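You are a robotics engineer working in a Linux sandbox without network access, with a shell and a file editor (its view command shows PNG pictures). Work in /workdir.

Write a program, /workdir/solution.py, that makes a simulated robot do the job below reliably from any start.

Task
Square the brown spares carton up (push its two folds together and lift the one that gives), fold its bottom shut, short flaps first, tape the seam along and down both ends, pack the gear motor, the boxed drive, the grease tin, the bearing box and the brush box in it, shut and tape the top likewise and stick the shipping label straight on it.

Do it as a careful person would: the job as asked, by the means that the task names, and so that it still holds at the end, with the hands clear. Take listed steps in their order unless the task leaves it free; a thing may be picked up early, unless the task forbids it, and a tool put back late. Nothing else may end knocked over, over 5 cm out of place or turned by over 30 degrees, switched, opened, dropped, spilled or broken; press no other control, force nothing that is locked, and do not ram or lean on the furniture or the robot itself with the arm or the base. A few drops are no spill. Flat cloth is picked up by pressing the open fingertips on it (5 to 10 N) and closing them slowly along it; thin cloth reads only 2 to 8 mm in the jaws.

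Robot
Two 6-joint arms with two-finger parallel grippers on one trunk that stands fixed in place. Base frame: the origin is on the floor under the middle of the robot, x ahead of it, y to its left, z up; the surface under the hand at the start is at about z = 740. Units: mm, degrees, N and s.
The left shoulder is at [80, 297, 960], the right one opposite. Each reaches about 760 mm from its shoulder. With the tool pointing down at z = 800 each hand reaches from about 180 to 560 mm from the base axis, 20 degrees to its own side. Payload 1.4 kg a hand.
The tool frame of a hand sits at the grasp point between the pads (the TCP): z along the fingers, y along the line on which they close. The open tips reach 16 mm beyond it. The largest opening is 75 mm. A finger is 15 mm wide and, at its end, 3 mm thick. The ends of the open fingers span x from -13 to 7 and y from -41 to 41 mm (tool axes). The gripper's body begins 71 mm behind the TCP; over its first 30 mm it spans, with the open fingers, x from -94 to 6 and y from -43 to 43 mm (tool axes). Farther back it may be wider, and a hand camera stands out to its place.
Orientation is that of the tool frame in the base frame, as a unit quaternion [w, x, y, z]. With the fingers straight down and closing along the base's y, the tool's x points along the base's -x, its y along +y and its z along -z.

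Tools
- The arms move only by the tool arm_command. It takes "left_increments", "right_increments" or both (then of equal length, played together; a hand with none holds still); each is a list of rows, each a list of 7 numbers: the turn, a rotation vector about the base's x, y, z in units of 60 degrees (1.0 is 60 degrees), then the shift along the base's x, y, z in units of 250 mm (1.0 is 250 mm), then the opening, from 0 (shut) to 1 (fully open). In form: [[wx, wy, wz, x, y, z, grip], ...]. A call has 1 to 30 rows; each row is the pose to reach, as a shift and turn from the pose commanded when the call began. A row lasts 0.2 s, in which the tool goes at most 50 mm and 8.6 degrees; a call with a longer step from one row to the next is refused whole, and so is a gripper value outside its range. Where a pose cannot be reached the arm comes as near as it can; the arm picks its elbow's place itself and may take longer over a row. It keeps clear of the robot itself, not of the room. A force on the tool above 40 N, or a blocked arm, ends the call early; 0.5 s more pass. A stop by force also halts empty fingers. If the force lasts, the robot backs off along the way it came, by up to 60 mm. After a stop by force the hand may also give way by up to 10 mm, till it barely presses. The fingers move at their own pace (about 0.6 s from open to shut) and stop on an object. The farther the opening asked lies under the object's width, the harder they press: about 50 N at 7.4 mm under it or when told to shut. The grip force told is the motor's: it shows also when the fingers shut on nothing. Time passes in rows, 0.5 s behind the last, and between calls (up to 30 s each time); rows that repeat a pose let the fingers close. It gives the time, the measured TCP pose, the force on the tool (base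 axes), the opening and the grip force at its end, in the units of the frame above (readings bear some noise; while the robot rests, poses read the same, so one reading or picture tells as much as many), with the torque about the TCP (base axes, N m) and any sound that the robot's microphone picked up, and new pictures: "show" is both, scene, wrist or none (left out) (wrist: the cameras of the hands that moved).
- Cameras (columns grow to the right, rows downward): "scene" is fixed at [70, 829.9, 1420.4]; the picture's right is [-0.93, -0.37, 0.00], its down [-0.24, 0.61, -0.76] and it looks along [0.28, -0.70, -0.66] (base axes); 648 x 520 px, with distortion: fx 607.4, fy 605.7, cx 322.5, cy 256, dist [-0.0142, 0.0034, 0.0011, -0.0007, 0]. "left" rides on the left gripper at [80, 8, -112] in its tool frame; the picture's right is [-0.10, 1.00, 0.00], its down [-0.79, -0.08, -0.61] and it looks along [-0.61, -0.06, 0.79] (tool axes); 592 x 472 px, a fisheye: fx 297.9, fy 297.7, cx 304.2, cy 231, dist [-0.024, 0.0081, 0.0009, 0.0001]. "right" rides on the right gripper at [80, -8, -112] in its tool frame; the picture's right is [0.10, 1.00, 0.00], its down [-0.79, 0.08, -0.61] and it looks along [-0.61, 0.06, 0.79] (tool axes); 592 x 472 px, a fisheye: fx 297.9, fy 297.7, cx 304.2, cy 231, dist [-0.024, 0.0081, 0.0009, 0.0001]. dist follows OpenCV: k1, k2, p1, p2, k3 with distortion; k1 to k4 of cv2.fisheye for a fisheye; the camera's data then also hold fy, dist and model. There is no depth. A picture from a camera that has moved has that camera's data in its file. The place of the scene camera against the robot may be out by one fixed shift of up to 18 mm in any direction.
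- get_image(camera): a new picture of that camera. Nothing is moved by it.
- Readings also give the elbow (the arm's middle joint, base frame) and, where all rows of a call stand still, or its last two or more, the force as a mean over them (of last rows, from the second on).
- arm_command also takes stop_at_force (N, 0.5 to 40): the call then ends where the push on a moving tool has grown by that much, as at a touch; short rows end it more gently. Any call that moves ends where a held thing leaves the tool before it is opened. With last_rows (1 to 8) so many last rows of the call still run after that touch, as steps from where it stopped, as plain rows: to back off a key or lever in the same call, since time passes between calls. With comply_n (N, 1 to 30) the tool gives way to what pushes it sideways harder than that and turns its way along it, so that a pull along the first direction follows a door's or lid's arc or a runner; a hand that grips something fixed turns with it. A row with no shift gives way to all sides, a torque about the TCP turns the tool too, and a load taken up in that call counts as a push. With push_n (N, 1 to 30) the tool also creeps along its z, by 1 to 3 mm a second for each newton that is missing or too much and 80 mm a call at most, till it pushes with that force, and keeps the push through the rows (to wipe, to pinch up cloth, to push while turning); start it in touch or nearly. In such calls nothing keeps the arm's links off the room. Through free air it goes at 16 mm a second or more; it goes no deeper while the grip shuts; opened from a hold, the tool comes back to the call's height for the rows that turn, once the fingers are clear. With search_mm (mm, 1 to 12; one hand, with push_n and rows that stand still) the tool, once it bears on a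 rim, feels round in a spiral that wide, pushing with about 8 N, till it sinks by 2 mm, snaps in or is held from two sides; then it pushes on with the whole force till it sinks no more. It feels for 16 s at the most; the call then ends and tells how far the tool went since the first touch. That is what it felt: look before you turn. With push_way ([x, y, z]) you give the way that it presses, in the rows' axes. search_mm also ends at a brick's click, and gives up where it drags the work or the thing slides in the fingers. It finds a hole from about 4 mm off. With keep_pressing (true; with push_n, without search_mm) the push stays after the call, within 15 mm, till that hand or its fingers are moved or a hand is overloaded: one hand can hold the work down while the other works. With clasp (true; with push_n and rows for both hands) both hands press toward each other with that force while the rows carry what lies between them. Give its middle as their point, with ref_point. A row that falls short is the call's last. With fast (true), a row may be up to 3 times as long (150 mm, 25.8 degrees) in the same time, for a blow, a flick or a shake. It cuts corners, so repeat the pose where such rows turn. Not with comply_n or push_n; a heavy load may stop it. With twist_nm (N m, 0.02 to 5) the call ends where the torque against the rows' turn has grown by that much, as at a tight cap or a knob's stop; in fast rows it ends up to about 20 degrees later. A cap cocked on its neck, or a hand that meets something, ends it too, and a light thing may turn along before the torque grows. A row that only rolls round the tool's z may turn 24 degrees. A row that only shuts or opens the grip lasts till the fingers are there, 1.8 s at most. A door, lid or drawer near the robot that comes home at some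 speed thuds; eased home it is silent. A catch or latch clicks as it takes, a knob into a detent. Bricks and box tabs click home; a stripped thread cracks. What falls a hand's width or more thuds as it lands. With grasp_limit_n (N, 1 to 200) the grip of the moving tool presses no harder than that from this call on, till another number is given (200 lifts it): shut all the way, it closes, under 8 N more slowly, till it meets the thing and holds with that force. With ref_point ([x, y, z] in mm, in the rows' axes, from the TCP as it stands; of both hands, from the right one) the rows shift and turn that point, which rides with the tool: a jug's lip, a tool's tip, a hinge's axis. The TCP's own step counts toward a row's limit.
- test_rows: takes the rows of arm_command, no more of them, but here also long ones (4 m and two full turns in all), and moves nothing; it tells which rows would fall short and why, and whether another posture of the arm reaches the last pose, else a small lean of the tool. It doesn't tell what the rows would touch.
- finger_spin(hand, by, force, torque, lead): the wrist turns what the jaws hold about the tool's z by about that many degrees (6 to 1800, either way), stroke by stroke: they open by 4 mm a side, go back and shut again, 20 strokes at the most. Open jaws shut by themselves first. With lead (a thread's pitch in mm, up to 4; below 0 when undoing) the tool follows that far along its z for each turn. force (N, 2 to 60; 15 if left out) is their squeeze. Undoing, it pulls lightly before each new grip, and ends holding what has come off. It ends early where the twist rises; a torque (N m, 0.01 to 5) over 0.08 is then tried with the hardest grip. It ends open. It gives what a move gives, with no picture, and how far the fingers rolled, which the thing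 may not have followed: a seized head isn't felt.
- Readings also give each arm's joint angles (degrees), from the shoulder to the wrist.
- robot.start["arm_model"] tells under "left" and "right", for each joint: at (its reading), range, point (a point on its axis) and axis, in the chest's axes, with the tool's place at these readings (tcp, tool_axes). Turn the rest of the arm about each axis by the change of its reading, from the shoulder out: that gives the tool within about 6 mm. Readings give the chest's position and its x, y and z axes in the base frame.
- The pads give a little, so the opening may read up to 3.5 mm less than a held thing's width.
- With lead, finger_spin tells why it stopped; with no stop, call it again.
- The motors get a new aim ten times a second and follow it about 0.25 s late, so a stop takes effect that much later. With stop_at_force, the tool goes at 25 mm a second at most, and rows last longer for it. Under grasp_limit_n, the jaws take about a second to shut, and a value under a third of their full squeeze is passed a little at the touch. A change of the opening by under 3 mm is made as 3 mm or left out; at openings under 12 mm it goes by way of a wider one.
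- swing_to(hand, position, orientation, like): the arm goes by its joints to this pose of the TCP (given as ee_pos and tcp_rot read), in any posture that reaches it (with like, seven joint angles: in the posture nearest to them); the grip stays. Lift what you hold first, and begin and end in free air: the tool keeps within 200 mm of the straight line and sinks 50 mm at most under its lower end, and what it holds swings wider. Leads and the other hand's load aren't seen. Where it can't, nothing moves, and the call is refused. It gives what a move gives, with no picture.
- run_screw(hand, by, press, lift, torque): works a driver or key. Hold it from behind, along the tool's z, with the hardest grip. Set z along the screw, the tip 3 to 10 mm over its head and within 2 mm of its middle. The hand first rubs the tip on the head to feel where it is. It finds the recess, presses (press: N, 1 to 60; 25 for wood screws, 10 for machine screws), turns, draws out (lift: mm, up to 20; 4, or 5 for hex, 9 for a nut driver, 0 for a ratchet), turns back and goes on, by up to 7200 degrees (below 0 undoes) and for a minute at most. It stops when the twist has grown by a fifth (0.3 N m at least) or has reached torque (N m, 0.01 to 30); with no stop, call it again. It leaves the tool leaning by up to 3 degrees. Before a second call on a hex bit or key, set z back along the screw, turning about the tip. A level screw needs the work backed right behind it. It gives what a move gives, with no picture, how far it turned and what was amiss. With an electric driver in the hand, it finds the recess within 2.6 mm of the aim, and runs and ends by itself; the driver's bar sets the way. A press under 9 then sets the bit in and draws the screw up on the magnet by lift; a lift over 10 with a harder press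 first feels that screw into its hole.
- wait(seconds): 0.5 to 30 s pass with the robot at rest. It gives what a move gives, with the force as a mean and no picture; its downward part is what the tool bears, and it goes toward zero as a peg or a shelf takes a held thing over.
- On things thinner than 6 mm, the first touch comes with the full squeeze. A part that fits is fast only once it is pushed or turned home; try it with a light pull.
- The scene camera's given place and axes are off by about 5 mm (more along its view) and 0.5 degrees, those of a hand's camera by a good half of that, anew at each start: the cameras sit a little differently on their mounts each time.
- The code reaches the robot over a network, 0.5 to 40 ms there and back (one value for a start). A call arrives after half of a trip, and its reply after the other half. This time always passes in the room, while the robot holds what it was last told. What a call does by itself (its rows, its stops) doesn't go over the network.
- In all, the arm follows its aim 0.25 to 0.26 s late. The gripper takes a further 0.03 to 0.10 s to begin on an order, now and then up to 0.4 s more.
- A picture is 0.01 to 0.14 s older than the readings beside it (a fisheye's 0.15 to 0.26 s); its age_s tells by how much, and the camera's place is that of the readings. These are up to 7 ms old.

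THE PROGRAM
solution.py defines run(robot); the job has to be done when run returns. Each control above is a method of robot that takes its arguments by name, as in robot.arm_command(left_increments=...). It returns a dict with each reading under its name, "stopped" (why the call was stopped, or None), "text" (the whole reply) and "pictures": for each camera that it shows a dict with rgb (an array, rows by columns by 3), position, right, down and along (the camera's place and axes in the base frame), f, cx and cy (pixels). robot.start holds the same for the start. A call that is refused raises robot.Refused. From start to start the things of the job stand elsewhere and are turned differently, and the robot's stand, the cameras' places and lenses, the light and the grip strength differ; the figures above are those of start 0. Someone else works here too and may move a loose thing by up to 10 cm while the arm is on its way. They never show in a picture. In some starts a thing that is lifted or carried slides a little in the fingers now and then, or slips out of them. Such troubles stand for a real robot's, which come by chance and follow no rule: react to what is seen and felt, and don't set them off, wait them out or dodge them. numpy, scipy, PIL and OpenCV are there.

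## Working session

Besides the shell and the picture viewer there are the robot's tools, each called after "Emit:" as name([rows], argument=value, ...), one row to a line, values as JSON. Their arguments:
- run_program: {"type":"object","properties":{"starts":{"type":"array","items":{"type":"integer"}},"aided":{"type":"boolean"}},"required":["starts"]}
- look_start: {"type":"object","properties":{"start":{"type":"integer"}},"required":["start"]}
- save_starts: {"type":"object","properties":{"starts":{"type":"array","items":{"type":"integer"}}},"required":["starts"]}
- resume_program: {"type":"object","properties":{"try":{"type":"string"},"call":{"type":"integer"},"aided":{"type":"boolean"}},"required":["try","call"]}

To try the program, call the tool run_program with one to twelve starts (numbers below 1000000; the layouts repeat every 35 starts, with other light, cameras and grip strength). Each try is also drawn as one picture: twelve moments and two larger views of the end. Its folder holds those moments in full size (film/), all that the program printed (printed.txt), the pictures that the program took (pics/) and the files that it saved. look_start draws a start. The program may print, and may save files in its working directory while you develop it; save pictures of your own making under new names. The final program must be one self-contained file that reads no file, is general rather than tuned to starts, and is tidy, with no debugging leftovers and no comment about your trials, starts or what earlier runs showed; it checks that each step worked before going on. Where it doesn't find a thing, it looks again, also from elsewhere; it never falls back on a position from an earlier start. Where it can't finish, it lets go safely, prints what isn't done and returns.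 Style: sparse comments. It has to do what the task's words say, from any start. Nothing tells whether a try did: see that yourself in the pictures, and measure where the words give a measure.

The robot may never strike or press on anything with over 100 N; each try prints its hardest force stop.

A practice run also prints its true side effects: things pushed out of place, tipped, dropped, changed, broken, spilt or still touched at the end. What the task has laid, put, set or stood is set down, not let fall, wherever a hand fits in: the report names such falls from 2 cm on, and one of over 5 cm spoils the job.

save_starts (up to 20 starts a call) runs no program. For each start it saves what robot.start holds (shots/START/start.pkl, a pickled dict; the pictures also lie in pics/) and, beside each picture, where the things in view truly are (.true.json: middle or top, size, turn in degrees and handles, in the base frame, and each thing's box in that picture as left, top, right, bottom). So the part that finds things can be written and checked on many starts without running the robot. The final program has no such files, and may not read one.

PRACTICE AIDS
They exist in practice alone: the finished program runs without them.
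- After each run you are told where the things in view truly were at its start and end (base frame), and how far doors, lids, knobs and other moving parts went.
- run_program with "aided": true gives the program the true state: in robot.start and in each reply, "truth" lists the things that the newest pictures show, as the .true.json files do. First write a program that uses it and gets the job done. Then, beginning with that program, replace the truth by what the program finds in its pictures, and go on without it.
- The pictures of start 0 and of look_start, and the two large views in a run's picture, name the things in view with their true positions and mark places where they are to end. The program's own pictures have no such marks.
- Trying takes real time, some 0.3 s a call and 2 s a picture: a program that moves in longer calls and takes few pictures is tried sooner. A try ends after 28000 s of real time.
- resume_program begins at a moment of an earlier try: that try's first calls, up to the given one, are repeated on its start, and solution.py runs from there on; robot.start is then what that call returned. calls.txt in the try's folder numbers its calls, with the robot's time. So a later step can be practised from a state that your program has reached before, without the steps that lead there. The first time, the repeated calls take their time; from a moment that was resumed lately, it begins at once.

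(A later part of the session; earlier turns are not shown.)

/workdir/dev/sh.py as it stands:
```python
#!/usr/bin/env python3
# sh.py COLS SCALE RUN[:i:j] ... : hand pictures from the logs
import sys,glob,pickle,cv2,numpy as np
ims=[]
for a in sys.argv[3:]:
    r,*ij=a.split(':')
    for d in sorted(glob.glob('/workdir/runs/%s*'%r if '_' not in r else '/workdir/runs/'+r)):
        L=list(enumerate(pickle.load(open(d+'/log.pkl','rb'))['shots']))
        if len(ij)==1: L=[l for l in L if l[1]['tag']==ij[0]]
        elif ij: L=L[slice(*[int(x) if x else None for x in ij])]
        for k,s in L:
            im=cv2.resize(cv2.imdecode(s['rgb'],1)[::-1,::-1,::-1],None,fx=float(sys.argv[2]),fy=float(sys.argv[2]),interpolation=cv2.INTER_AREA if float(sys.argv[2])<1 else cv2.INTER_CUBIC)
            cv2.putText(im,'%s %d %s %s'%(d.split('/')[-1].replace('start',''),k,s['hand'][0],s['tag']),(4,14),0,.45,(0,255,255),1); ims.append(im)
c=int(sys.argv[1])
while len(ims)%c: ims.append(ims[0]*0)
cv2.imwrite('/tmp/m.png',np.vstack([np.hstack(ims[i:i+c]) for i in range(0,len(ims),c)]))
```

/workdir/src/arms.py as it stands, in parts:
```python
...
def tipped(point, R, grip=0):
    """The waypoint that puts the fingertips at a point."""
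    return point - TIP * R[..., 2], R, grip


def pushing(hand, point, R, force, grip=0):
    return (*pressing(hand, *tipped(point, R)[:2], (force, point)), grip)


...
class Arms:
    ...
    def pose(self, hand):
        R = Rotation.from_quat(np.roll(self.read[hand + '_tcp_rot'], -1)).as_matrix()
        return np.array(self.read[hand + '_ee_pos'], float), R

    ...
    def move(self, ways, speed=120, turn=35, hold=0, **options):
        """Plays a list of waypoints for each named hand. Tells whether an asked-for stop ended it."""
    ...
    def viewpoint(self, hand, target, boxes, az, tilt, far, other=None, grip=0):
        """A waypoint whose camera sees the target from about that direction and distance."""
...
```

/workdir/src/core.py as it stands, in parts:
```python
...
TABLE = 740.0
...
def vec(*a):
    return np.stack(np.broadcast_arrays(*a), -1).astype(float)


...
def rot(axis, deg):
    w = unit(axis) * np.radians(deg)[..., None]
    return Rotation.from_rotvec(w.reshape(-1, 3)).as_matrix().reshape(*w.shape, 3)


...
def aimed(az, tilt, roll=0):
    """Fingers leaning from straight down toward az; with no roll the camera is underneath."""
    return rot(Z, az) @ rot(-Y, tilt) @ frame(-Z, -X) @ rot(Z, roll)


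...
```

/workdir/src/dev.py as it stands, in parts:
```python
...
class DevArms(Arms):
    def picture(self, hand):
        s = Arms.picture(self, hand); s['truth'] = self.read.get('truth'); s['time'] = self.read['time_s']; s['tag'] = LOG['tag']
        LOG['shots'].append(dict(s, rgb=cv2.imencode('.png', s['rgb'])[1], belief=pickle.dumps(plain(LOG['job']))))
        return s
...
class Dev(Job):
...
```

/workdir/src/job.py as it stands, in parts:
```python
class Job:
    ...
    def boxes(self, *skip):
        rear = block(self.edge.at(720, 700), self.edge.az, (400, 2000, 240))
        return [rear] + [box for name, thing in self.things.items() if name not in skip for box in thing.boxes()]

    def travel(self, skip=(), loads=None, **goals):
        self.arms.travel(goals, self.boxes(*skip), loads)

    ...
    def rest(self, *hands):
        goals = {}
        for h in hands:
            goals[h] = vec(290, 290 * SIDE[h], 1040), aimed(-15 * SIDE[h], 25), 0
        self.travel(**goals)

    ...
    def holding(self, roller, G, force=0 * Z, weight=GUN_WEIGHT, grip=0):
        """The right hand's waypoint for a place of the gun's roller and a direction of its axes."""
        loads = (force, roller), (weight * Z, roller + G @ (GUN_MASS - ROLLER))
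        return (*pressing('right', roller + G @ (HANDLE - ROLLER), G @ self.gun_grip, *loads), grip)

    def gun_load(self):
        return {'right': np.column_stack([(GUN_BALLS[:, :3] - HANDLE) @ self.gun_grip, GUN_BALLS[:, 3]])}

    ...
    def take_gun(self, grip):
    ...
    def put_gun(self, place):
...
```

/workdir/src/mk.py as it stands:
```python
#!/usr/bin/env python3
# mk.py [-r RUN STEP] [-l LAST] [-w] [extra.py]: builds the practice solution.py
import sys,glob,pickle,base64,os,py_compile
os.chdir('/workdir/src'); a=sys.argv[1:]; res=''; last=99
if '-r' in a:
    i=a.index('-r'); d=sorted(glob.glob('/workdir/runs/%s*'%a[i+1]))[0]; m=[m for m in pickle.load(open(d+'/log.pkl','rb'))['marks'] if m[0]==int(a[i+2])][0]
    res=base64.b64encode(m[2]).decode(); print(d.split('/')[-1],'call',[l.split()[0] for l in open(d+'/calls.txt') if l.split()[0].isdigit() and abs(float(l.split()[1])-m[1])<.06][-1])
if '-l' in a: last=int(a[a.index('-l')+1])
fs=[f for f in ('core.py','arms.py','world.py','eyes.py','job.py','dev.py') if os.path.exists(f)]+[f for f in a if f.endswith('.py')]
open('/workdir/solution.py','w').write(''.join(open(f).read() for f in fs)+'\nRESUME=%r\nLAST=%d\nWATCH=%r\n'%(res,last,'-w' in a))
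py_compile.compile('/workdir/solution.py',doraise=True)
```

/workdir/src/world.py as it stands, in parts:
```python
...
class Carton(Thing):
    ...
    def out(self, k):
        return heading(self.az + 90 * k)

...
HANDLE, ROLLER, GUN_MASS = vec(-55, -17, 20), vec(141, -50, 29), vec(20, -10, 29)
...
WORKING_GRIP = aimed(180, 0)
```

View /tmp/a.png

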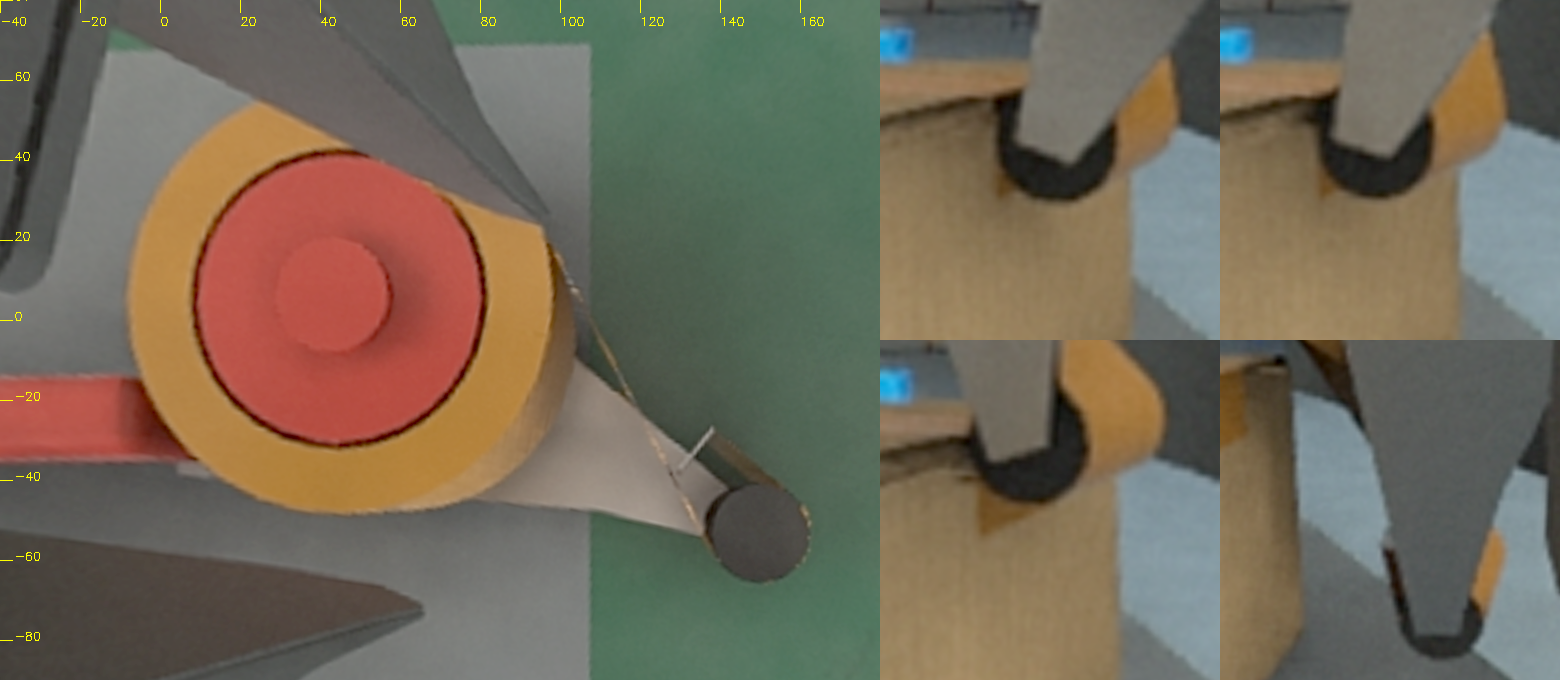

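```bash
cd /workdir/src; cat > /tmp/lib.py <<'E'

def tools(self):
    arms = self.arms; c = self.carton
    u, top = c.out(0), c.hinge + 3.5 - TABLE
    def at(along, up, tilt, push=0, press=0):
        G = rot(Z, c.az) @ rot(-Y, np.float64(tilt)) @ np.column_stack([-Z, X, -Y])
        return self.holding(c.at(along, 0, top + up), G, push * u - press * Z)
    def go(*stages, speed=45, pic=False, **how):
        for stage in stages:
            arms.move({'right': [at(*stage)]}, speed=speed, **how)
            p, R = arms.pose('right'); G = R @ self.gun_grip.T
            print('  ', stage, np.round((p + G @ (ROLLER - HANDLE) - c.at(0, 0, top)) @ rot(Z, c.az)), '%.0f' % np.degrees(np.arctan2(G[:, 0] @ u, -G[2, 0])), np.round(vec(*arms.read['right_contact_force']) @ rot(Z, c.az)))
        if pic: arms.picture('left')
    def ends():
        self.travel(left=arms.viewpoint('left', c.at(-118, 0, 60), self.boxes(), -25, 60, 220, grip=1)); arms.picture('left'); self.rest('left')
        self.travel(right=arms.viewpoint('right', c.at(118, 0, 60), self.boxes(), 130, 35, 250, grip=1)); arms.picture('right')
    return arms, c, u, top, at, go, ends
Dev.steps = lambda self, s=Dev.steps: s(self) + [('exp', lambda: exp(self))]
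E
cat > /tmp/x.py <<'E'

def exp(self):
    arms, c, u, top, at, go, ends = tools(self)
    self.rest('left')
    place = self.take_gun(WORKING_GRIP)
    lean, pin = aimed(c.az - 45, 45), c.at(-20, 55, top)
    self.travel(left=tipped(pin + 30 * Z, lean), right=at(140, 45, 22), loads=self.gun_load())
    arms.move({'left': [tipped(pin, lean), pushing('left', pin, lean, -13 * Z)]}, speed=40)
    go((150, 15, 20), (150, -20, 15), (150, -45, 11), speed=80)
    go((131, -45, 11), (131, -45, 11, -4), (131, -45, 11, -7), speed=30, hold=2, pic=True)
    go((131, -20, 12, -6), (131, 0, 14, -5), (131, 28, 18, -4), pic=True)
    go((105, 25, 18), pic=True)
    go((100, 12.5, 18, 0, 6), (50, 12.5, 10, 0, 6), pic=True)
    held, R = arms.pose('left'); pin = c.at(60, 55, top)
    arms.move({'left': [(held + 25 * Z, R, 0), tipped(c.at(40, 150, top + 40), lean)]})
    go((-40, 12.5, 35, 0, 6), (-90, 12.5, 50, 0, 6))
    pin = c.at(20, 50, top)
    arms.move({'left': [tipped(pin + 20 * Z, lean), tipped(pin, lean), pushing('left', pin, lean, -13 * Z)]}, speed=70)
    go((-112, 15, 50, 0, 4), (-150, 15, 48), (-155, -20, 46), pic=True)
    go((-150, -50, 46), (-145, -70, 46), pic=True)
    go((-131, -70, 46, 4), (-131, -70, 32, 4), pic=True)
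    go((-131, -70, 20, 4), pic=True)
    go((-165, -60, 30), (-175, 0, 40), (-160, 40, 40), speed=60)
    arms.move({'left': [tipped(pin + 20 * Z, lean), tipped(pin + 80 * Z + 100 * c.out(1), lean)]})
    self.put_gun(place)
    ends()
E
./mk.py -w -r 080 24 /tmp/lib.py /tmp/x.py
```

```text
080_start5 call 369
```

Emit:
resume_program(try="080_start5", call=370, aided=true)

```text
start 5: the program ran to its end; ended at 765 s after 28 calls; force stops 0; side effects: so carton back is still touched; so gun is still touched; picture: runs/083_start5/film.png
truly, at the start (base frame, mm): brown spares carton middle [385.0, 80.0, 742.0], turned -90.0 degrees; gear motor middle [311.0, -405.0, 760.0], turned -94.0 degrees; brown spares carton inside top [340.0, 80.0, 823.0], turned -90.0 degrees; boxed drive middle [587.0, 87.0, 756.0], turned -173.0 degrees; grease tin middle [374.0, -472.0, 760.0], turned 178.0 degrees; bearing box middle [252.0, 440.0, 754.0], turned -60.0 degrees; brush box middle [502.0, 400.0, 751.0], turned -91.0 degrees; shipping label middle [505.0, 295.0, 815.0], turned -90.0 degrees; label feeder middle [531.0, 295.0, 777.0], turned -90.0 degrees; brown spares carton left wall middle [385.0, 115.0, 748.0], turned to 2.0 degrees (shut 90.0, open 0.0); red tape gun middle [409.0, -296.0, 769.0], turned 10.0 degrees; brown spares carton left bottom flap middle [298.0, 115.0, 748.0], turned to 0.0 degrees (shut 90.0, open 0.0); brown spares carton left top flap middle [472.0, 115.0, 748.0], turned to 0.0 degrees (shut 90.0, open 0.0); brown spares carton front bottom flap middle [294.0, 80.0, 742.0], turned to 0.0 degrees (shut 90.0, open 0.0); brown spares carton front top flap middle [476.0, 80.0, 742.0], turned to 0.0 degrees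 (shut 90.0, open 0.0); brown spares carton right bottom flap middle [298.0, -115.0, 745.0], turned to -0.0 degrees (shut 90.0, open 0.0)
truly, at the end (base frame, mm): brown spares carton middle [359.0, 102.0, 792.0], turned -46.0 degrees; shipping label middle [505.0, 295.0, 815.0], turned -90.0 degrees; red tape gun middle [275.0, -12.0, 943.0], turned -52.0 degrees; brown spares carton back top flap middle [270.0, 17.0, 843.0], turned to 90.2 degrees (shut 90.0, open 0.0); brown spares carton left top flap middle [247.0, 99.0, 839.0], turned to 90.0 degrees (shut 90.0, open 0.0); brown spares carton front top flap middle [330.0, 73.0, 843.0], turned to 90.3 degrees (shut 90.0, open 0.0); brown spares carton right top flap middle [354.0, -9.0, 839.0], turned to 90.0 degrees (shut 90.0, open 0.0); brown spares carton back wall middle [241.0, -11.0, 792.0], turned to 89.4 degrees (shut 90.0, open 0.0); brown spares carton left wall middle [218.0, 129.0, 792.0], turned to 90.6 degrees (shut 90.0, open 0.0); brown spares carton right wall middle [382.0, -38.0, 792.0], turned to 90.6 degrees (shut 90.0, open 0.0); label feeder middle [531.0, 295.0, 777.0], turned -90.0 degrees; leaflet middle [779.0, -50.0, 873.0], turned -90.0 degrees
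truly, parts that move: brown spares carton left wall turns from 90 (shut) to 0 (open) degrees: 2 at the start, 2 to 90.6 on the way, 90.6 at the end; brown spares carton left bottom flap turns from 90 (shut) to 0 (open) degrees: 0 at the start, 0 to 0 on the way, 0 at the end; brown spares carton left top flap turns from 90 (shut) to 0 (open) degrees: 0 at the start, 0 to 90 on the way, 90 at the end; brown spares carton front bottom flap turns from 90 (shut) to 0 (open) degrees: 0 at the start, 0 to 0 on the way, 0 at the end; brown spares carton front top flap turns from 90 (shut) to 0 (open) degrees: 0 at the start, 0 to 90.3 on the way, 90.3 at the end; brown spares carton right bottom flap turns from 90 (shut) to 0 (open) degrees: -0 at the start, -0 to -0 on the way, -0 at the end; brown spares carton back top flap turns from 90 (shut) to 0 (open) degrees: 90.3 at the start, 90.2 to 90.3 on the way, 90.2 at the end; brown spares carton back wall turns from 90 (shut) to 0 (open) degrees: 89.4 at the start, 89.4 to 89.4 on the way, 89.4 at the end
[24] exp t=720
  gun [ 515. -376.] -89.0 guess [ 517. -379.] -89
   (150, 15, 20) [148.  -0.  13.] 20 [ 1.  0. -3.]
   (150, -20, 15) [149.  -1. -23.] 14 [-2. -0. -3.]
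   (150, -45, 11) [147.  -1. -50.] 10 [-2.  0. -5.]
   (131, -45, 11) [140.  -0. -47.] 12 [ 1.  0. -4.]
   (131, -45, 11, -4) [136.   1. -46.] 11 [ 4. -0. -6.]
   (131, -45, 11, -7) [131.   1. -46.] 11 [ 7. -1. -4.]
   (131, -20, 12, -6) [114.  -7. -36.] 9 [ 4. -0. -6.]
   (131, 0, 14, -5) [115.  -6. -14.] 10 [ 5. -0. -7.]
   (131, 28, 18, -4) [103.  -1.  19.] 14 [-0.  1. -3.]
   (105, 25, 18) [103.  -1.  21.] 17 [ 0. -1. -4.]
   (100, 12.5, 18, 0, 6) [116. -11.   3.] 19 [ 3.  0. -1.]
   (50, 12.5, 10, 0, 6) [ 86. -28. -19.] 13 [ 6. -1. -4.]
   (-40, 12.5, 35, 0, 6) [ 13. -52.  -8.] 40 [ 8. -1. -0.]
   >> 765 stopped in row 11 (right hand): the arm was blocked; the com manded pose is now the measured one
FAILED stopped in row 11 (right hand): the arm was blocked; the commanded pose is now the measured one ['<lambda>:1287', 'exp:1303', 'go:1279']
```

```bash
cd /workdir; python dev/sh.py 4 .8 083:1:; cp /tmp/m.png /tmp/a.png
```

```text
(no output)
```

View /tmp/a.png

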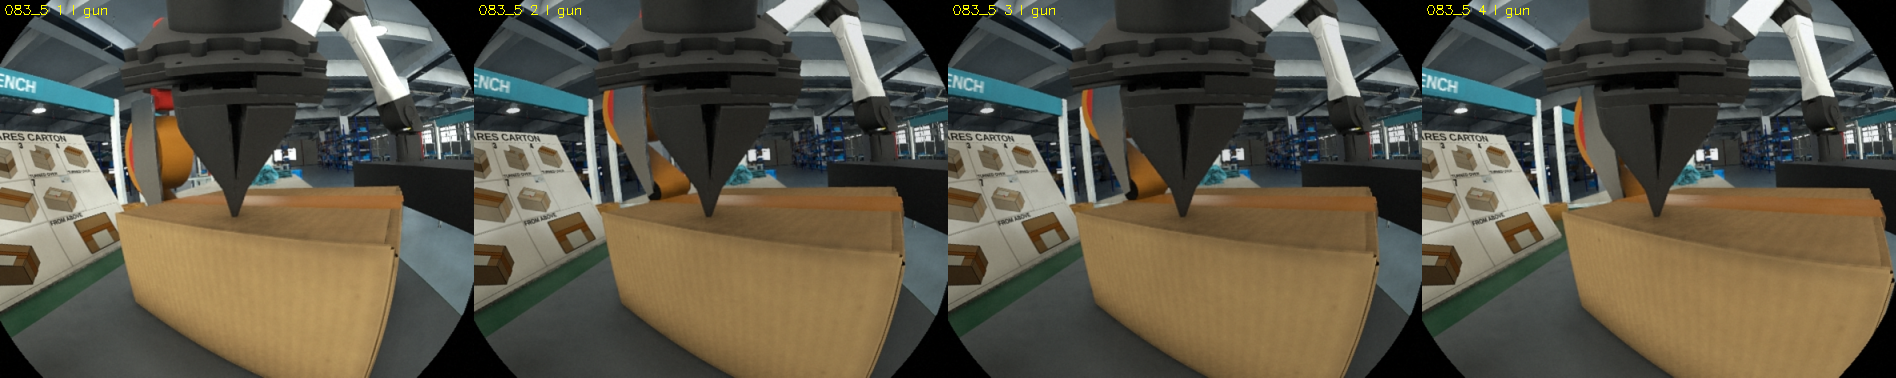

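```bash
cd /workdir; ls; ls src dev; wc -l src/*.py; cat mk.py; ls /tmp/*.py
```

```text
__pycache__
data
dev
pics
runs
shots
solution.py
src
start0
dev:
L.py
camerr.py
cart.py
dry.py
drypatch.py
e1.py
e10.py
e11.py
e12.py
e13.py
e14.py
e15.py
e16.py
e17.py
e18.py
e19.py
e2.py
e20.py
e21.py
e22.py
e23.py
e24.py
e3.py
e4.py
e5.py
e6.py
e7.py
e8.py
e9.py
flip.py
fold.py
geo.py
gunlib.py
kin.py
lay.py
lib0.py
mk.sh
mont.py
opt.py
optl.py
ortho.py
plan.py
pr.sh
rect.py
resume.py
rs.py
s1.py
s10.py
s11.py
s12.py
s13.py
s14.py
s2.py
s3.py
s4.py
s5.py
s6.py
s7.py
s8.py
s9.py
sh.py
shape.py
sil.py
sq.py
t1.py
top.py
trk.py
x1.py
x2.py

src:
arms.py
core.py
dev.py
job.py
mk.py
world.py
  185 src/arms.py
  218 src/core.py
  132 src/dev.py
  667 src/job.py
   11 src/mk.py
   67 src/world.py
 1280 total
/tmp/lib.py
/tmp/t.py
/tmp/x.pycat: mk.py: No such file or directory
```

```bash
cd /workdir; cat src/core.py src/arms.py
```

```text
"""Set up the brown spares carton, tape its bottom, pack it, tape its top and label it."""
from itertools import product

import cv2
import numpy as np
from scipy.optimize import least_squares
from scipy.spatial.transform import Rotation

X, Y, Z = EYE = np.eye(3)
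HANDS = ('left', 'right')
SIDE = {'left': 1, 'right': -1}
OTHER = {'left': 'right', 'right': 'left'}
TABLE = 740.0
TIP = 16.0
LIMITS = np.array([[-148, 173], [-88, 118], [2, 175], [-88, 88], [2, 178], [-118, 118]], float)
STIFFNESS = np.array([80, 80, 80, 10, 10, 10.0])  # N m per radian


class Failed(Exception):
    """A step did not work."""


# Geometry. Most of these functions take whole batches.

def vec(*a):
    return np.stack(np.broadcast_arrays(*a), -1).astype(float)


def dot(a, b):
    return (a * b).sum(-1)


def norm(a):
    return np.sqrt(dot(a, a))


def unit(a):
    return a / np.maximum(norm(a), 1e-9)[..., None]


def sin(deg):
    return np.sin(np.radians(deg))


def cos(deg):
    return np.cos(np.radians(deg))


def heading(deg):
    return vec(cos(deg), sin(deg), 0)


def azimuth(a):
    return np.degrees(np.arctan2(a[..., 1], a[..., 0]))


def wrap(deg, period=360):
    return (deg + period / 2) % period - period / 2


def rot(axis, deg):
    w = unit(axis) * np.radians(deg)[..., None]
    return Rotation.from_rotvec(w.reshape(-1, 3)).as_matrix().reshape(*w.shape, 3)


def turn_between(A, B):
    """The rotation vector, in degrees, that takes A to B."""
    return Rotation.from_matrix(B @ np.swapaxes(A, -1, -2)).as_rotvec(degrees=True)


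def apply(R, a):
    return dot(R, np.asarray(a)[..., None, :])


def frame(z, x):
    """Tool axes with the fingers along z and the camera's side toward x."""
    z = unit(z)
    x = unit(x - dot(x, z)[..., None] * z)
    x, z = np.broadcast_arrays(x, z)
    return np.stack([x, np.cross(z, x), z], -1)


def aimed(az, tilt, roll=0):
    """Fingers leaning from straight down toward az; with no roll the camera is underneath."""
    return rot(Z, az) @ rot(-Y, tilt) @ frame(-Z, -X) @ rot(Z, roll)


def search(score, lo, hi, size=240, rounds=7, first=None):
    """Maximises a batched score within bounds."""
    rng = np.random.default_rng(1)
    lo, hi = np.asarray(lo, float), np.asarray(hi, float)
    x = rng.uniform(lo, hi, (3 * size, len(lo)))
    if first is not None:
        x = np.vstack([first, x])
    s = score(x)
    for k in range(rounds):
        best = np.argsort(-s)[:size // 12]
        step = (hi - lo) * .1 * .04 ** (k / rounds)
        new = np.clip(x[rng.choice(best, size)] + step * rng.normal(size=(size, len(lo))), lo, hi)
        x, s = np.vstack([x[best], new]), np.concatenate([s[best], score(new)])
    return x[np.argmax(s)], s.max()


# The arms' kinematics and shape.

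def joints_for(hand, p, R):
    """Joint angles for a tool pose, and the degrees left to the nearest stop (below 0: out of reach)."""
    s, x, z = SIDE[hand], R[..., 0], R[..., 2]
    w = p - 166.3 * z - 44 * x - vec(60, 300 * s, 960)
    az = azimuth(w)
    e = heading(az)
    pitch = wrap(np.degrees(np.arctan2(dot(z, e), z[..., 2])) - 135) + 135
    r, h = dot(w, e) - 20 - 74 * sin(pitch), w[..., 2] - 74 * cos(pitch)
    c = (r * r + h * h - 264 ** 2 - 252.25 ** 2) / (2 * 264 * 252.25)
    bend = np.degrees(np.arccos(np.clip(c, -1, 1)))
    q2 = np.degrees(np.arctan2(r, h) - np.arctan2(252.25 * sin(bend), 264 + 252.25 * cos(bend)))
    out = np.degrees(np.arcsin(np.clip(dot(z, heading(az + 90)), -1, 1)))
    x0 = cos(pitch)[..., None] * e - sin(pitch)[..., None] * Z
    roll = np.degrees(np.arctan2(dot(x, np.cross(z, x0)), dot(x, x0)))
    q = vec(-s * az, q2, bend + 13.76, pitch - q2 - bend - 13.76, 90 + s * out, -s * roll)
    room = np.minimum(q - LIMITS[:, 0], LIMITS[:, 1] - q).min(-1)
    return q, np.minimum(room, (bend - 10) / 2) - 100 * np.maximum(c - 1, 0)


def chain(hand, q):
    """Tool pose, and the six joints' points and axes, at the joint angles q."""
    s = SIDE[hand]
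    q1, q2, q3, q4, q5, q6 = np.moveaxis(q, -1, 0)[..., None]
    e, n = heading(-s * q1[..., 0]), heading(90 - s * q1[..., 0])

    def way(t):
        return sin(t) * e + cos(t) * Z

    pitch = q2 + q3 + q4
    base = vec(60, 300 * s, 960) + 0 * e
    shoulder = base + 20 * e
    elbow = shoulder + 264 * way(q2)
    wrist = elbow + 252.25 * way(q2 + q3 - 13.76)
    w, x0 = wrist + 74 * way(pitch), way(pitch + 90)
    z = sin(q5) * way(pitch) - s * cos(q5) * n
    R = frame(z, cos(q6) * x0 - s * sin(q6) * np.cross(z, x0))
    points = np.stack([base, shoulder, elbow, wrist, w, w], -2)
    return w + 44 * R[..., 0] + 166.3 * z, R, points, np.stack([-s * Z + 0 * e, n, n, n, -s * x0, -s * z], -2)


def pressing(hand, p, R, *loads):
    """The pose to command so that the soft arm rests at (p, R) while it exerts the loads (force, point)."""
    q, room = joints_for(hand, p, R)
    if room < -5:
        return p, R
    points, axes = chain(hand, q)[2:]
    torque = sum(dot(axes, np.cross(at - points, force)) for force, at in loads) / 1000
    return chain(hand, q + np.degrees(torque / STIFFNESS))[:2]


PALM = np.array([(x, y, -77, 12) for x in (-84, -57, -30, -3) for y in (-33, -11, 11, 33)]
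                + [(-44, 0, z, 31) for z in (-110, -140, -170)] + [(-80, 0, -96, 15), (91, -8, -124, 22), (91, 8, -124, 22)]
                + [(x, 0, -122, 12) for x in (0, 22, 44, 66)], float)
FINGER = np.array([(x, r, z, r) for z, r, xs in ((14, 2, (-6, 5)), (2, 3.5, (-17, -7, 4)), (-12, 6, (-28, -14, 1)),
                                                 (-28, 8, (-42, -22, -1)), (-48, 11, (-80, -55, -30, -4))) for x in xs], float)


def hand_balls(opening, fingers=True):
    """The gripper as balls (x, y, z, radius) in the tool's axes."""
    one = FINGER + (0, opening / 2, 0, 0)
    return np.vstack([one, one * (1, -1, 1, 1), PALM]) if fingers else PALM


def arm_balls(hand, q, balls):
    """Centres and radii of the given balls, which ride on the tool, and of those of the arm."""
    p, R, at, axes = chain(hand, q)
    up = -SIDE[hand] * axes[..., 4, :]
    shoulder, elbow, wrist, w = (at[..., k, :] for k in (1, 2, 3, 4))
    links = [(w + t * up, 31) for t in (15, -15, -45, -70)] + [(wrist + t * axes[..., 3, :], 33) for t in (-15, 15)]
    links += [(wrist + t * (elbow - wrist), 37) for t in np.linspace(.15, 1, 6)]
    links += [(elbow + t * (shoulder - elbow), 42) for t in (.2, .4, .6)]
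    centres = np.concatenate([p[..., None, :] + balls[:, :3] @ np.swapaxes(R, -1, -2), np.stack([c for c, _ in links], -2)], -2)
    return centres, np.concatenate([balls[:, 3], [r for _, r in links]])


def block(centre, az, size):
    """An upright box on the table, as middle, axes and half sizes."""
    return vec(centre[0], centre[1], TABLE + size[2] / 2), rot(Z, az), np.array(size) / 2


def gaps(centres, radii, boxes):
    """The distance from each ball to the nearest box."""
    flat = centres.reshape(-1, 3).astype(np.float32)
    least = np.full(len(flat), 999, np.float32)
    for middle, axes, half in boxes:
        d = np.abs(np.float32(axes.T) @ flat.T - np.float32(middle @ axes)[:, None]) - np.float32(half)[:, None]
        least = np.minimum(least, np.sqrt((np.maximum(d, 0) ** 2).sum(0)) + np.minimum(d.max(0), 0))
    return least.reshape(centres.shape[:-1]) - radii


def link_box(a, b, r):
    return (a + b) / 2, frame(b - a, X if abs(unit(b - a)[0]) < .9 else Y), vec(r, r, norm(b - a) / 2 + r / 2)


def arm_boxes(hand, p, R, opening):
    at, axes = chain(hand, joints_for(hand, p, R)[0])[2:]
    up = -SIDE[hand] * axes[4]
    parts = (((-10, 0, -6), (17, opening / 2 + 10, 22)), ((-44, 0, -56), (51, max(43, opening / 2 + 25), 30)),
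             ((-44, 0, -140), (30, 30, 56)), ((46, 0, -124), (62, 24, 18)))
    return [(p + R @ vec(*c), R, vec(*half)) for c, half in parts] + [
        link_box(at[4] + 15 * up, at[4] - 74 * up, 34), link_box(at[2], at[3], 36), link_box(at[1], at[2], 40)]


TOP = (vec(400, 0, TABLE - 200), EYE, vec(1500, 1500, 200))
TRUNK = [(vec(60, 300 * s, 850), EYE, vec(50, 50, 115)) for s in (1, -1)] + [
    (vec(-80, 0, 1100), EYE, vec(55, 50, 400)), (vec(0, 0, 750), EYE, vec(148, 460, 98))]


def ease(hand, p, R, balls, boxes, joints=True):
    """How well poses can be taken: the least of the joints' room in degrees and the clearance in millimetres."""
    q, room = joints_for(hand, p, R)
    clear = gaps(*arm_balls(hand, q, balls), boxes).min(-1)
    return np.minimum(room, clear) if joints else clear


CAMERA = {h: vec(80, 8 * SIDE[h], -112) for h in HANDS}


def tipped(point, R, grip=0):
    """The waypoint that puts the fingertips at a point."""
    return point - TIP * R[..., 2], R, grip


def pushing(hand, point, R, force, grip=0):
    return (*pressing(hand, *tipped(point, R)[:2], (force, point)), grip)


def between(A, B, f):
    w = turn_between(A, B)
    return rot(w, f * norm(w)) @ A


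def reachable(hand, p, R, grip):
    q, room = joints_for(hand, p, R)
    return (p, R, grip) if room > 0 else (*chain(hand, np.clip(q, np.maximum(LIMITS[:, 0], (-180, -90, 24, -90, 0, -180)), LIMITS[:, 1]))[:2], grip)


class Arms:
    """Moves the arms through waypoints (place, axes, grip) and keeps their readings."""

    def __init__(self, robot):
        self.robot, self.read = robot, dict(robot.start)
        self.aim = {h: (*self.pose(h), min(1, self.opening(h) / 75)) for h in HANDS}

    def pose(self, hand):
        R = Rotation.from_quat(np.roll(self.read[hand + '_tcp_rot'], -1)).as_matrix()
        return np.array(self.read[hand + '_ee_pos'], float), R

    def tip(self, hand):
        p, R = self.pose(hand)
        return p + TIP * R[:, 2]

    def off(self, hand):
        return norm(self.pose(hand)[0] - self.aim[hand][0])

    def opening(self, hand):
        return self.read[hand + '_opening']

    def ask(self, control, **args):
        reply = getattr(self.robot, control)(**args)
        self.read.update(reply)
        return reply

    def picture(self, hand):
        shot = self.ask('get_image', camera=hand)['pictures'][hand]
        return dict(shot, hand=hand, poses={h: (*self.pose(h), self.opening(h)) for h in HANDS})

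    def rows(self, ways, speed, turn):
        rows = {h: [self.aim[h]] for h in ways}
        for i in range(max(map(len, ways.values()))):
            legs = {h: (rows[h][-1], reachable(h, *way[min(i, len(way) - 1)])) for h, way in ways.items()}
            need = max(max(norm(b[0] - a[0]) / speed, norm(turn_between(a[1], b[1])) / turn) for a, b in legs.values())
            n = max(1, int(np.ceil(need * 5 - 1e-6)))
            for h, (a, b) in legs.items():
                rows[h] += [(a[0] + (b[0] - a[0]) * k / n, between(a[1], b[1], k / n), b[2]) for k in range(1, n + 1)]
        return {h: r[1:] for h, r in rows.items()}

    def move(self, ways, speed=120, turn=35, hold=0, **options):
        """Plays a list of waypoints for each named hand. Tells whether an asked-for stop ended it."""
        rows = {h: r + r[-1:] * hold for h, r in self.rows(ways, speed, turn).items()}
        for i in range(0, len(next(iter(rows.values()))), 30):
            args = {h + '_increments': [[*map(float, turn_between(self.aim[h][1], R) / 60), *map(float, (p - self.aim[h][0]) / 250), float(grip)]
                                        for p, R, grip in r[i:i + 30]] for h, r in rows.items()}
            reply = self.ask('arm_command', **args, **options)
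            short = [h for h in rows if any(key.startswith(h + ' hand out of reach') for key in reply)]
            for h, r in rows.items():
                self.aim[h] = r[i:i + 30][-1]
                if reply['stopped'] or h in short:
                    self.aim[h] = (*self.pose(h), self.aim[h][2])
            if reply['stopped'] and 'stop_at_force' in options:
                return True
            if reply['stopped'] or short:
                raise Failed(reply['stopped'] or 'the %s hand fell short' % short[0])
        return False

    def both(self, pairs, **how):
        return self.move(dict(zip(HANDS, zip(*pairs))), **how)

    def lag(self, hand, most):
        """By how much the joints trail their command, as far as a force of `most` explains it."""
        q = joints_for(hand, *self.pose(hand))[0]
        lag = joints_for(hand, *self.aim[hand][:2])[0] - q
        points, axes = chain(hand, q)[2:]
        give = np.cross(axes, self.tip(hand) - points) / 1000 / STIFFNESS[:, None]
        force = np.linalg.lstsq(give, np.radians(lag), rcond=None)[0]
        return lag * min(1, most / max(norm(force), 1e-6))

    def track(self, goals, within=4, tries=3, most=16, speed=60):
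        """Takes hands to waypoints against a load, leading each by what it lags. Tells how far off they stay."""
        for _ in range(tries):
            self.move({h: [(*chain(h, joints_for(h, p, R)[0] + self.lag(h, most))[:2], grip)] for h, (p, R, grip) in goals.items()}, speed=speed)
            off = max(norm(self.tip(h) - p - TIP * R[:, 2]) for h, (p, R, _) in goals.items())
            if off < within:
                break
        return off

    def grip(self, hand, grip, hold=2, **options):
        self.move({hand: [(*self.aim[hand][:2], grip)]}, hold=hold, **options)
        return self.opening(hand)

    def shift(self, hand, by, **how):
        p, R, grip = self.aim[hand]
        self.move({hand: [(p + by, R, grip)]}, **how)

    def route(self, hand, goal, balls, boxes):
        """Joint angles along a clear way to the goal."""
        a, b = joints_for(hand, *self.aim[hand][:2])[0], joints_for(hand, *goal[:2])[0]
        t = np.linspace(0, 1, 25)
        bumps = np.stack([np.interp(t, (0, .2, .8, 1), y) for y in ((0, 1, 0, 0), (0, 0, 1, 0))], 1)

        def joints(x):
            return a + t[:, None] * (b - a) + bumps @ x.reshape(-1, 2, 6)

        ends = gaps(*arm_balls(hand, np.stack([a, b]), balls), boxes).min(-1) - 2
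        wanted = np.minimum(35, np.minimum(ends[0] + 120 * t, ends[1] + 120 * (1 - t)))

        def lack(q):
            stops = np.minimum(q - LIMITS[:, 0], LIMITS[:, 1] - q).min(-1)
            room = np.minimum(stops, q[..., 2] - 24)
            clear = gaps(*arm_balls(hand, q, balls), boxes).min(-1)
            return np.maximum(np.maximum(wanted - clear, 4 * (min(3, room[0, 0], room[0, -1]) - room)), 0).max(-1)

        def score(x):
            q = joints(x)
            return -lack(q) - .03 * norm(np.diff(q, axis=1) * (3, 3, 3, 1.5, 1.5, .7)).sum(-1)

        x = np.zeros(12)
        if lack(joints(x))[0] > 3:
            span = np.tile((25, 45, 45, 40, 30, 40), 2)
            x = search(score, -span, span, size=96, rounds=8, first=x)[0]
            if lack(joints(x))[0] > 25:
                raise Failed('no clear way for the %s hand' % hand)
        return joints(x)[0]

    def travel(self, goals, boxes, loads=None, speed=220):
        """Takes hands through free air to their waypoints, together where they stay well apart."""
        ways = {}
        for hand, goal in goals.items():
            other = OTHER[hand]
            p, R, grip = goals[other] if other in ways else self.aim[other]
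            balls = hand_balls(75 * max(goal[2], self.aim[hand][2]))
            balls = np.vstack([balls, loads[hand]]) if loads and hand in loads else balls
            q = self.route(hand, goal, balls, [TOP] + TRUNK + boxes + arm_boxes(other, p, R, 75 * grip))
            ways[hand] = q, balls
        if len(ways) == 2:
            (a, ra), (b, rb) = (arm_balls(h, *ways[h]) for h in HANDS)
            if (norm(a[:, :, None] - b[:, None]) - ra[:, None] - rb).min() > 40:
                return self.follow({h: w[0] for h, w in ways.items()}, goals, speed)
        for hand, (q, _) in ways.items():
            self.follow({hand: q}, goals, speed)

    def follow(self, joints, goals, speed):
        t = np.linspace(0, 24, 241)
        poses = {h: chain(h, np.stack([np.interp(t, range(25), j) for j in q.T], 1))[:2] for h, q in joints.items()}
        time = np.max([np.maximum(norm(np.diff(p, axis=0)) / speed, norm(turn_between(R[:-1], R[1:])) / 39) for p, R in poses.values()], 0)
        time = np.concatenate([[0], np.cumsum(time)])
        at = np.searchsorted(time, np.linspace(0, time[-1], int(time[-1] * 5) + 2)[1:-1])
        self.move({h: [(p[i], R[i], goals[h][2]) for i in at] + [goals[h]] for h, (p, R) in poses.items()}, speed=245, turn=42)

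    def viewpoint(self, hand, target, boxes, az, tilt, far, other=None, grip=0):
        """A waypoint whose camera sees the target from about that direction and distance."""
        p, R, g = other or self.aim[OTHER[hand]]
        boxes = [TOP] + TRUNK + boxes + arm_boxes(OTHER[hand], p, R, 75 * g)
        now = joints_for(hand, *self.aim[hand][:2])[0]

        def poses(x):
            V = aimed(az + x[:, 0], tilt + x[:, 1], x[:, 2])
            R = V @ rot(Y, 19)
            return target - (far + x[:, 3:]) * V[..., 2] - apply(R, CAMERA[hand]), R

        def score(x):
            q, room = joints_for(hand, *poses(x))
            clear = gaps(*arm_balls(hand, q, hand_balls(75 * grip)), boxes).min(-1)
            cost = .1 * np.abs(x[:, 0]) + .3 * np.abs(x[:, 1]) + .05 * np.abs(x[:, 3]) + .05 * np.abs(q - now).max(-1)
            return 3 * np.minimum(np.minimum(room - 5, clear - 35), 0) - cost

        p, R = poses(search(score, (-60, -20, -180, -100), (60, 20, 180, 100), size=120)[0][None])
        return p[0], R[0], grip
```

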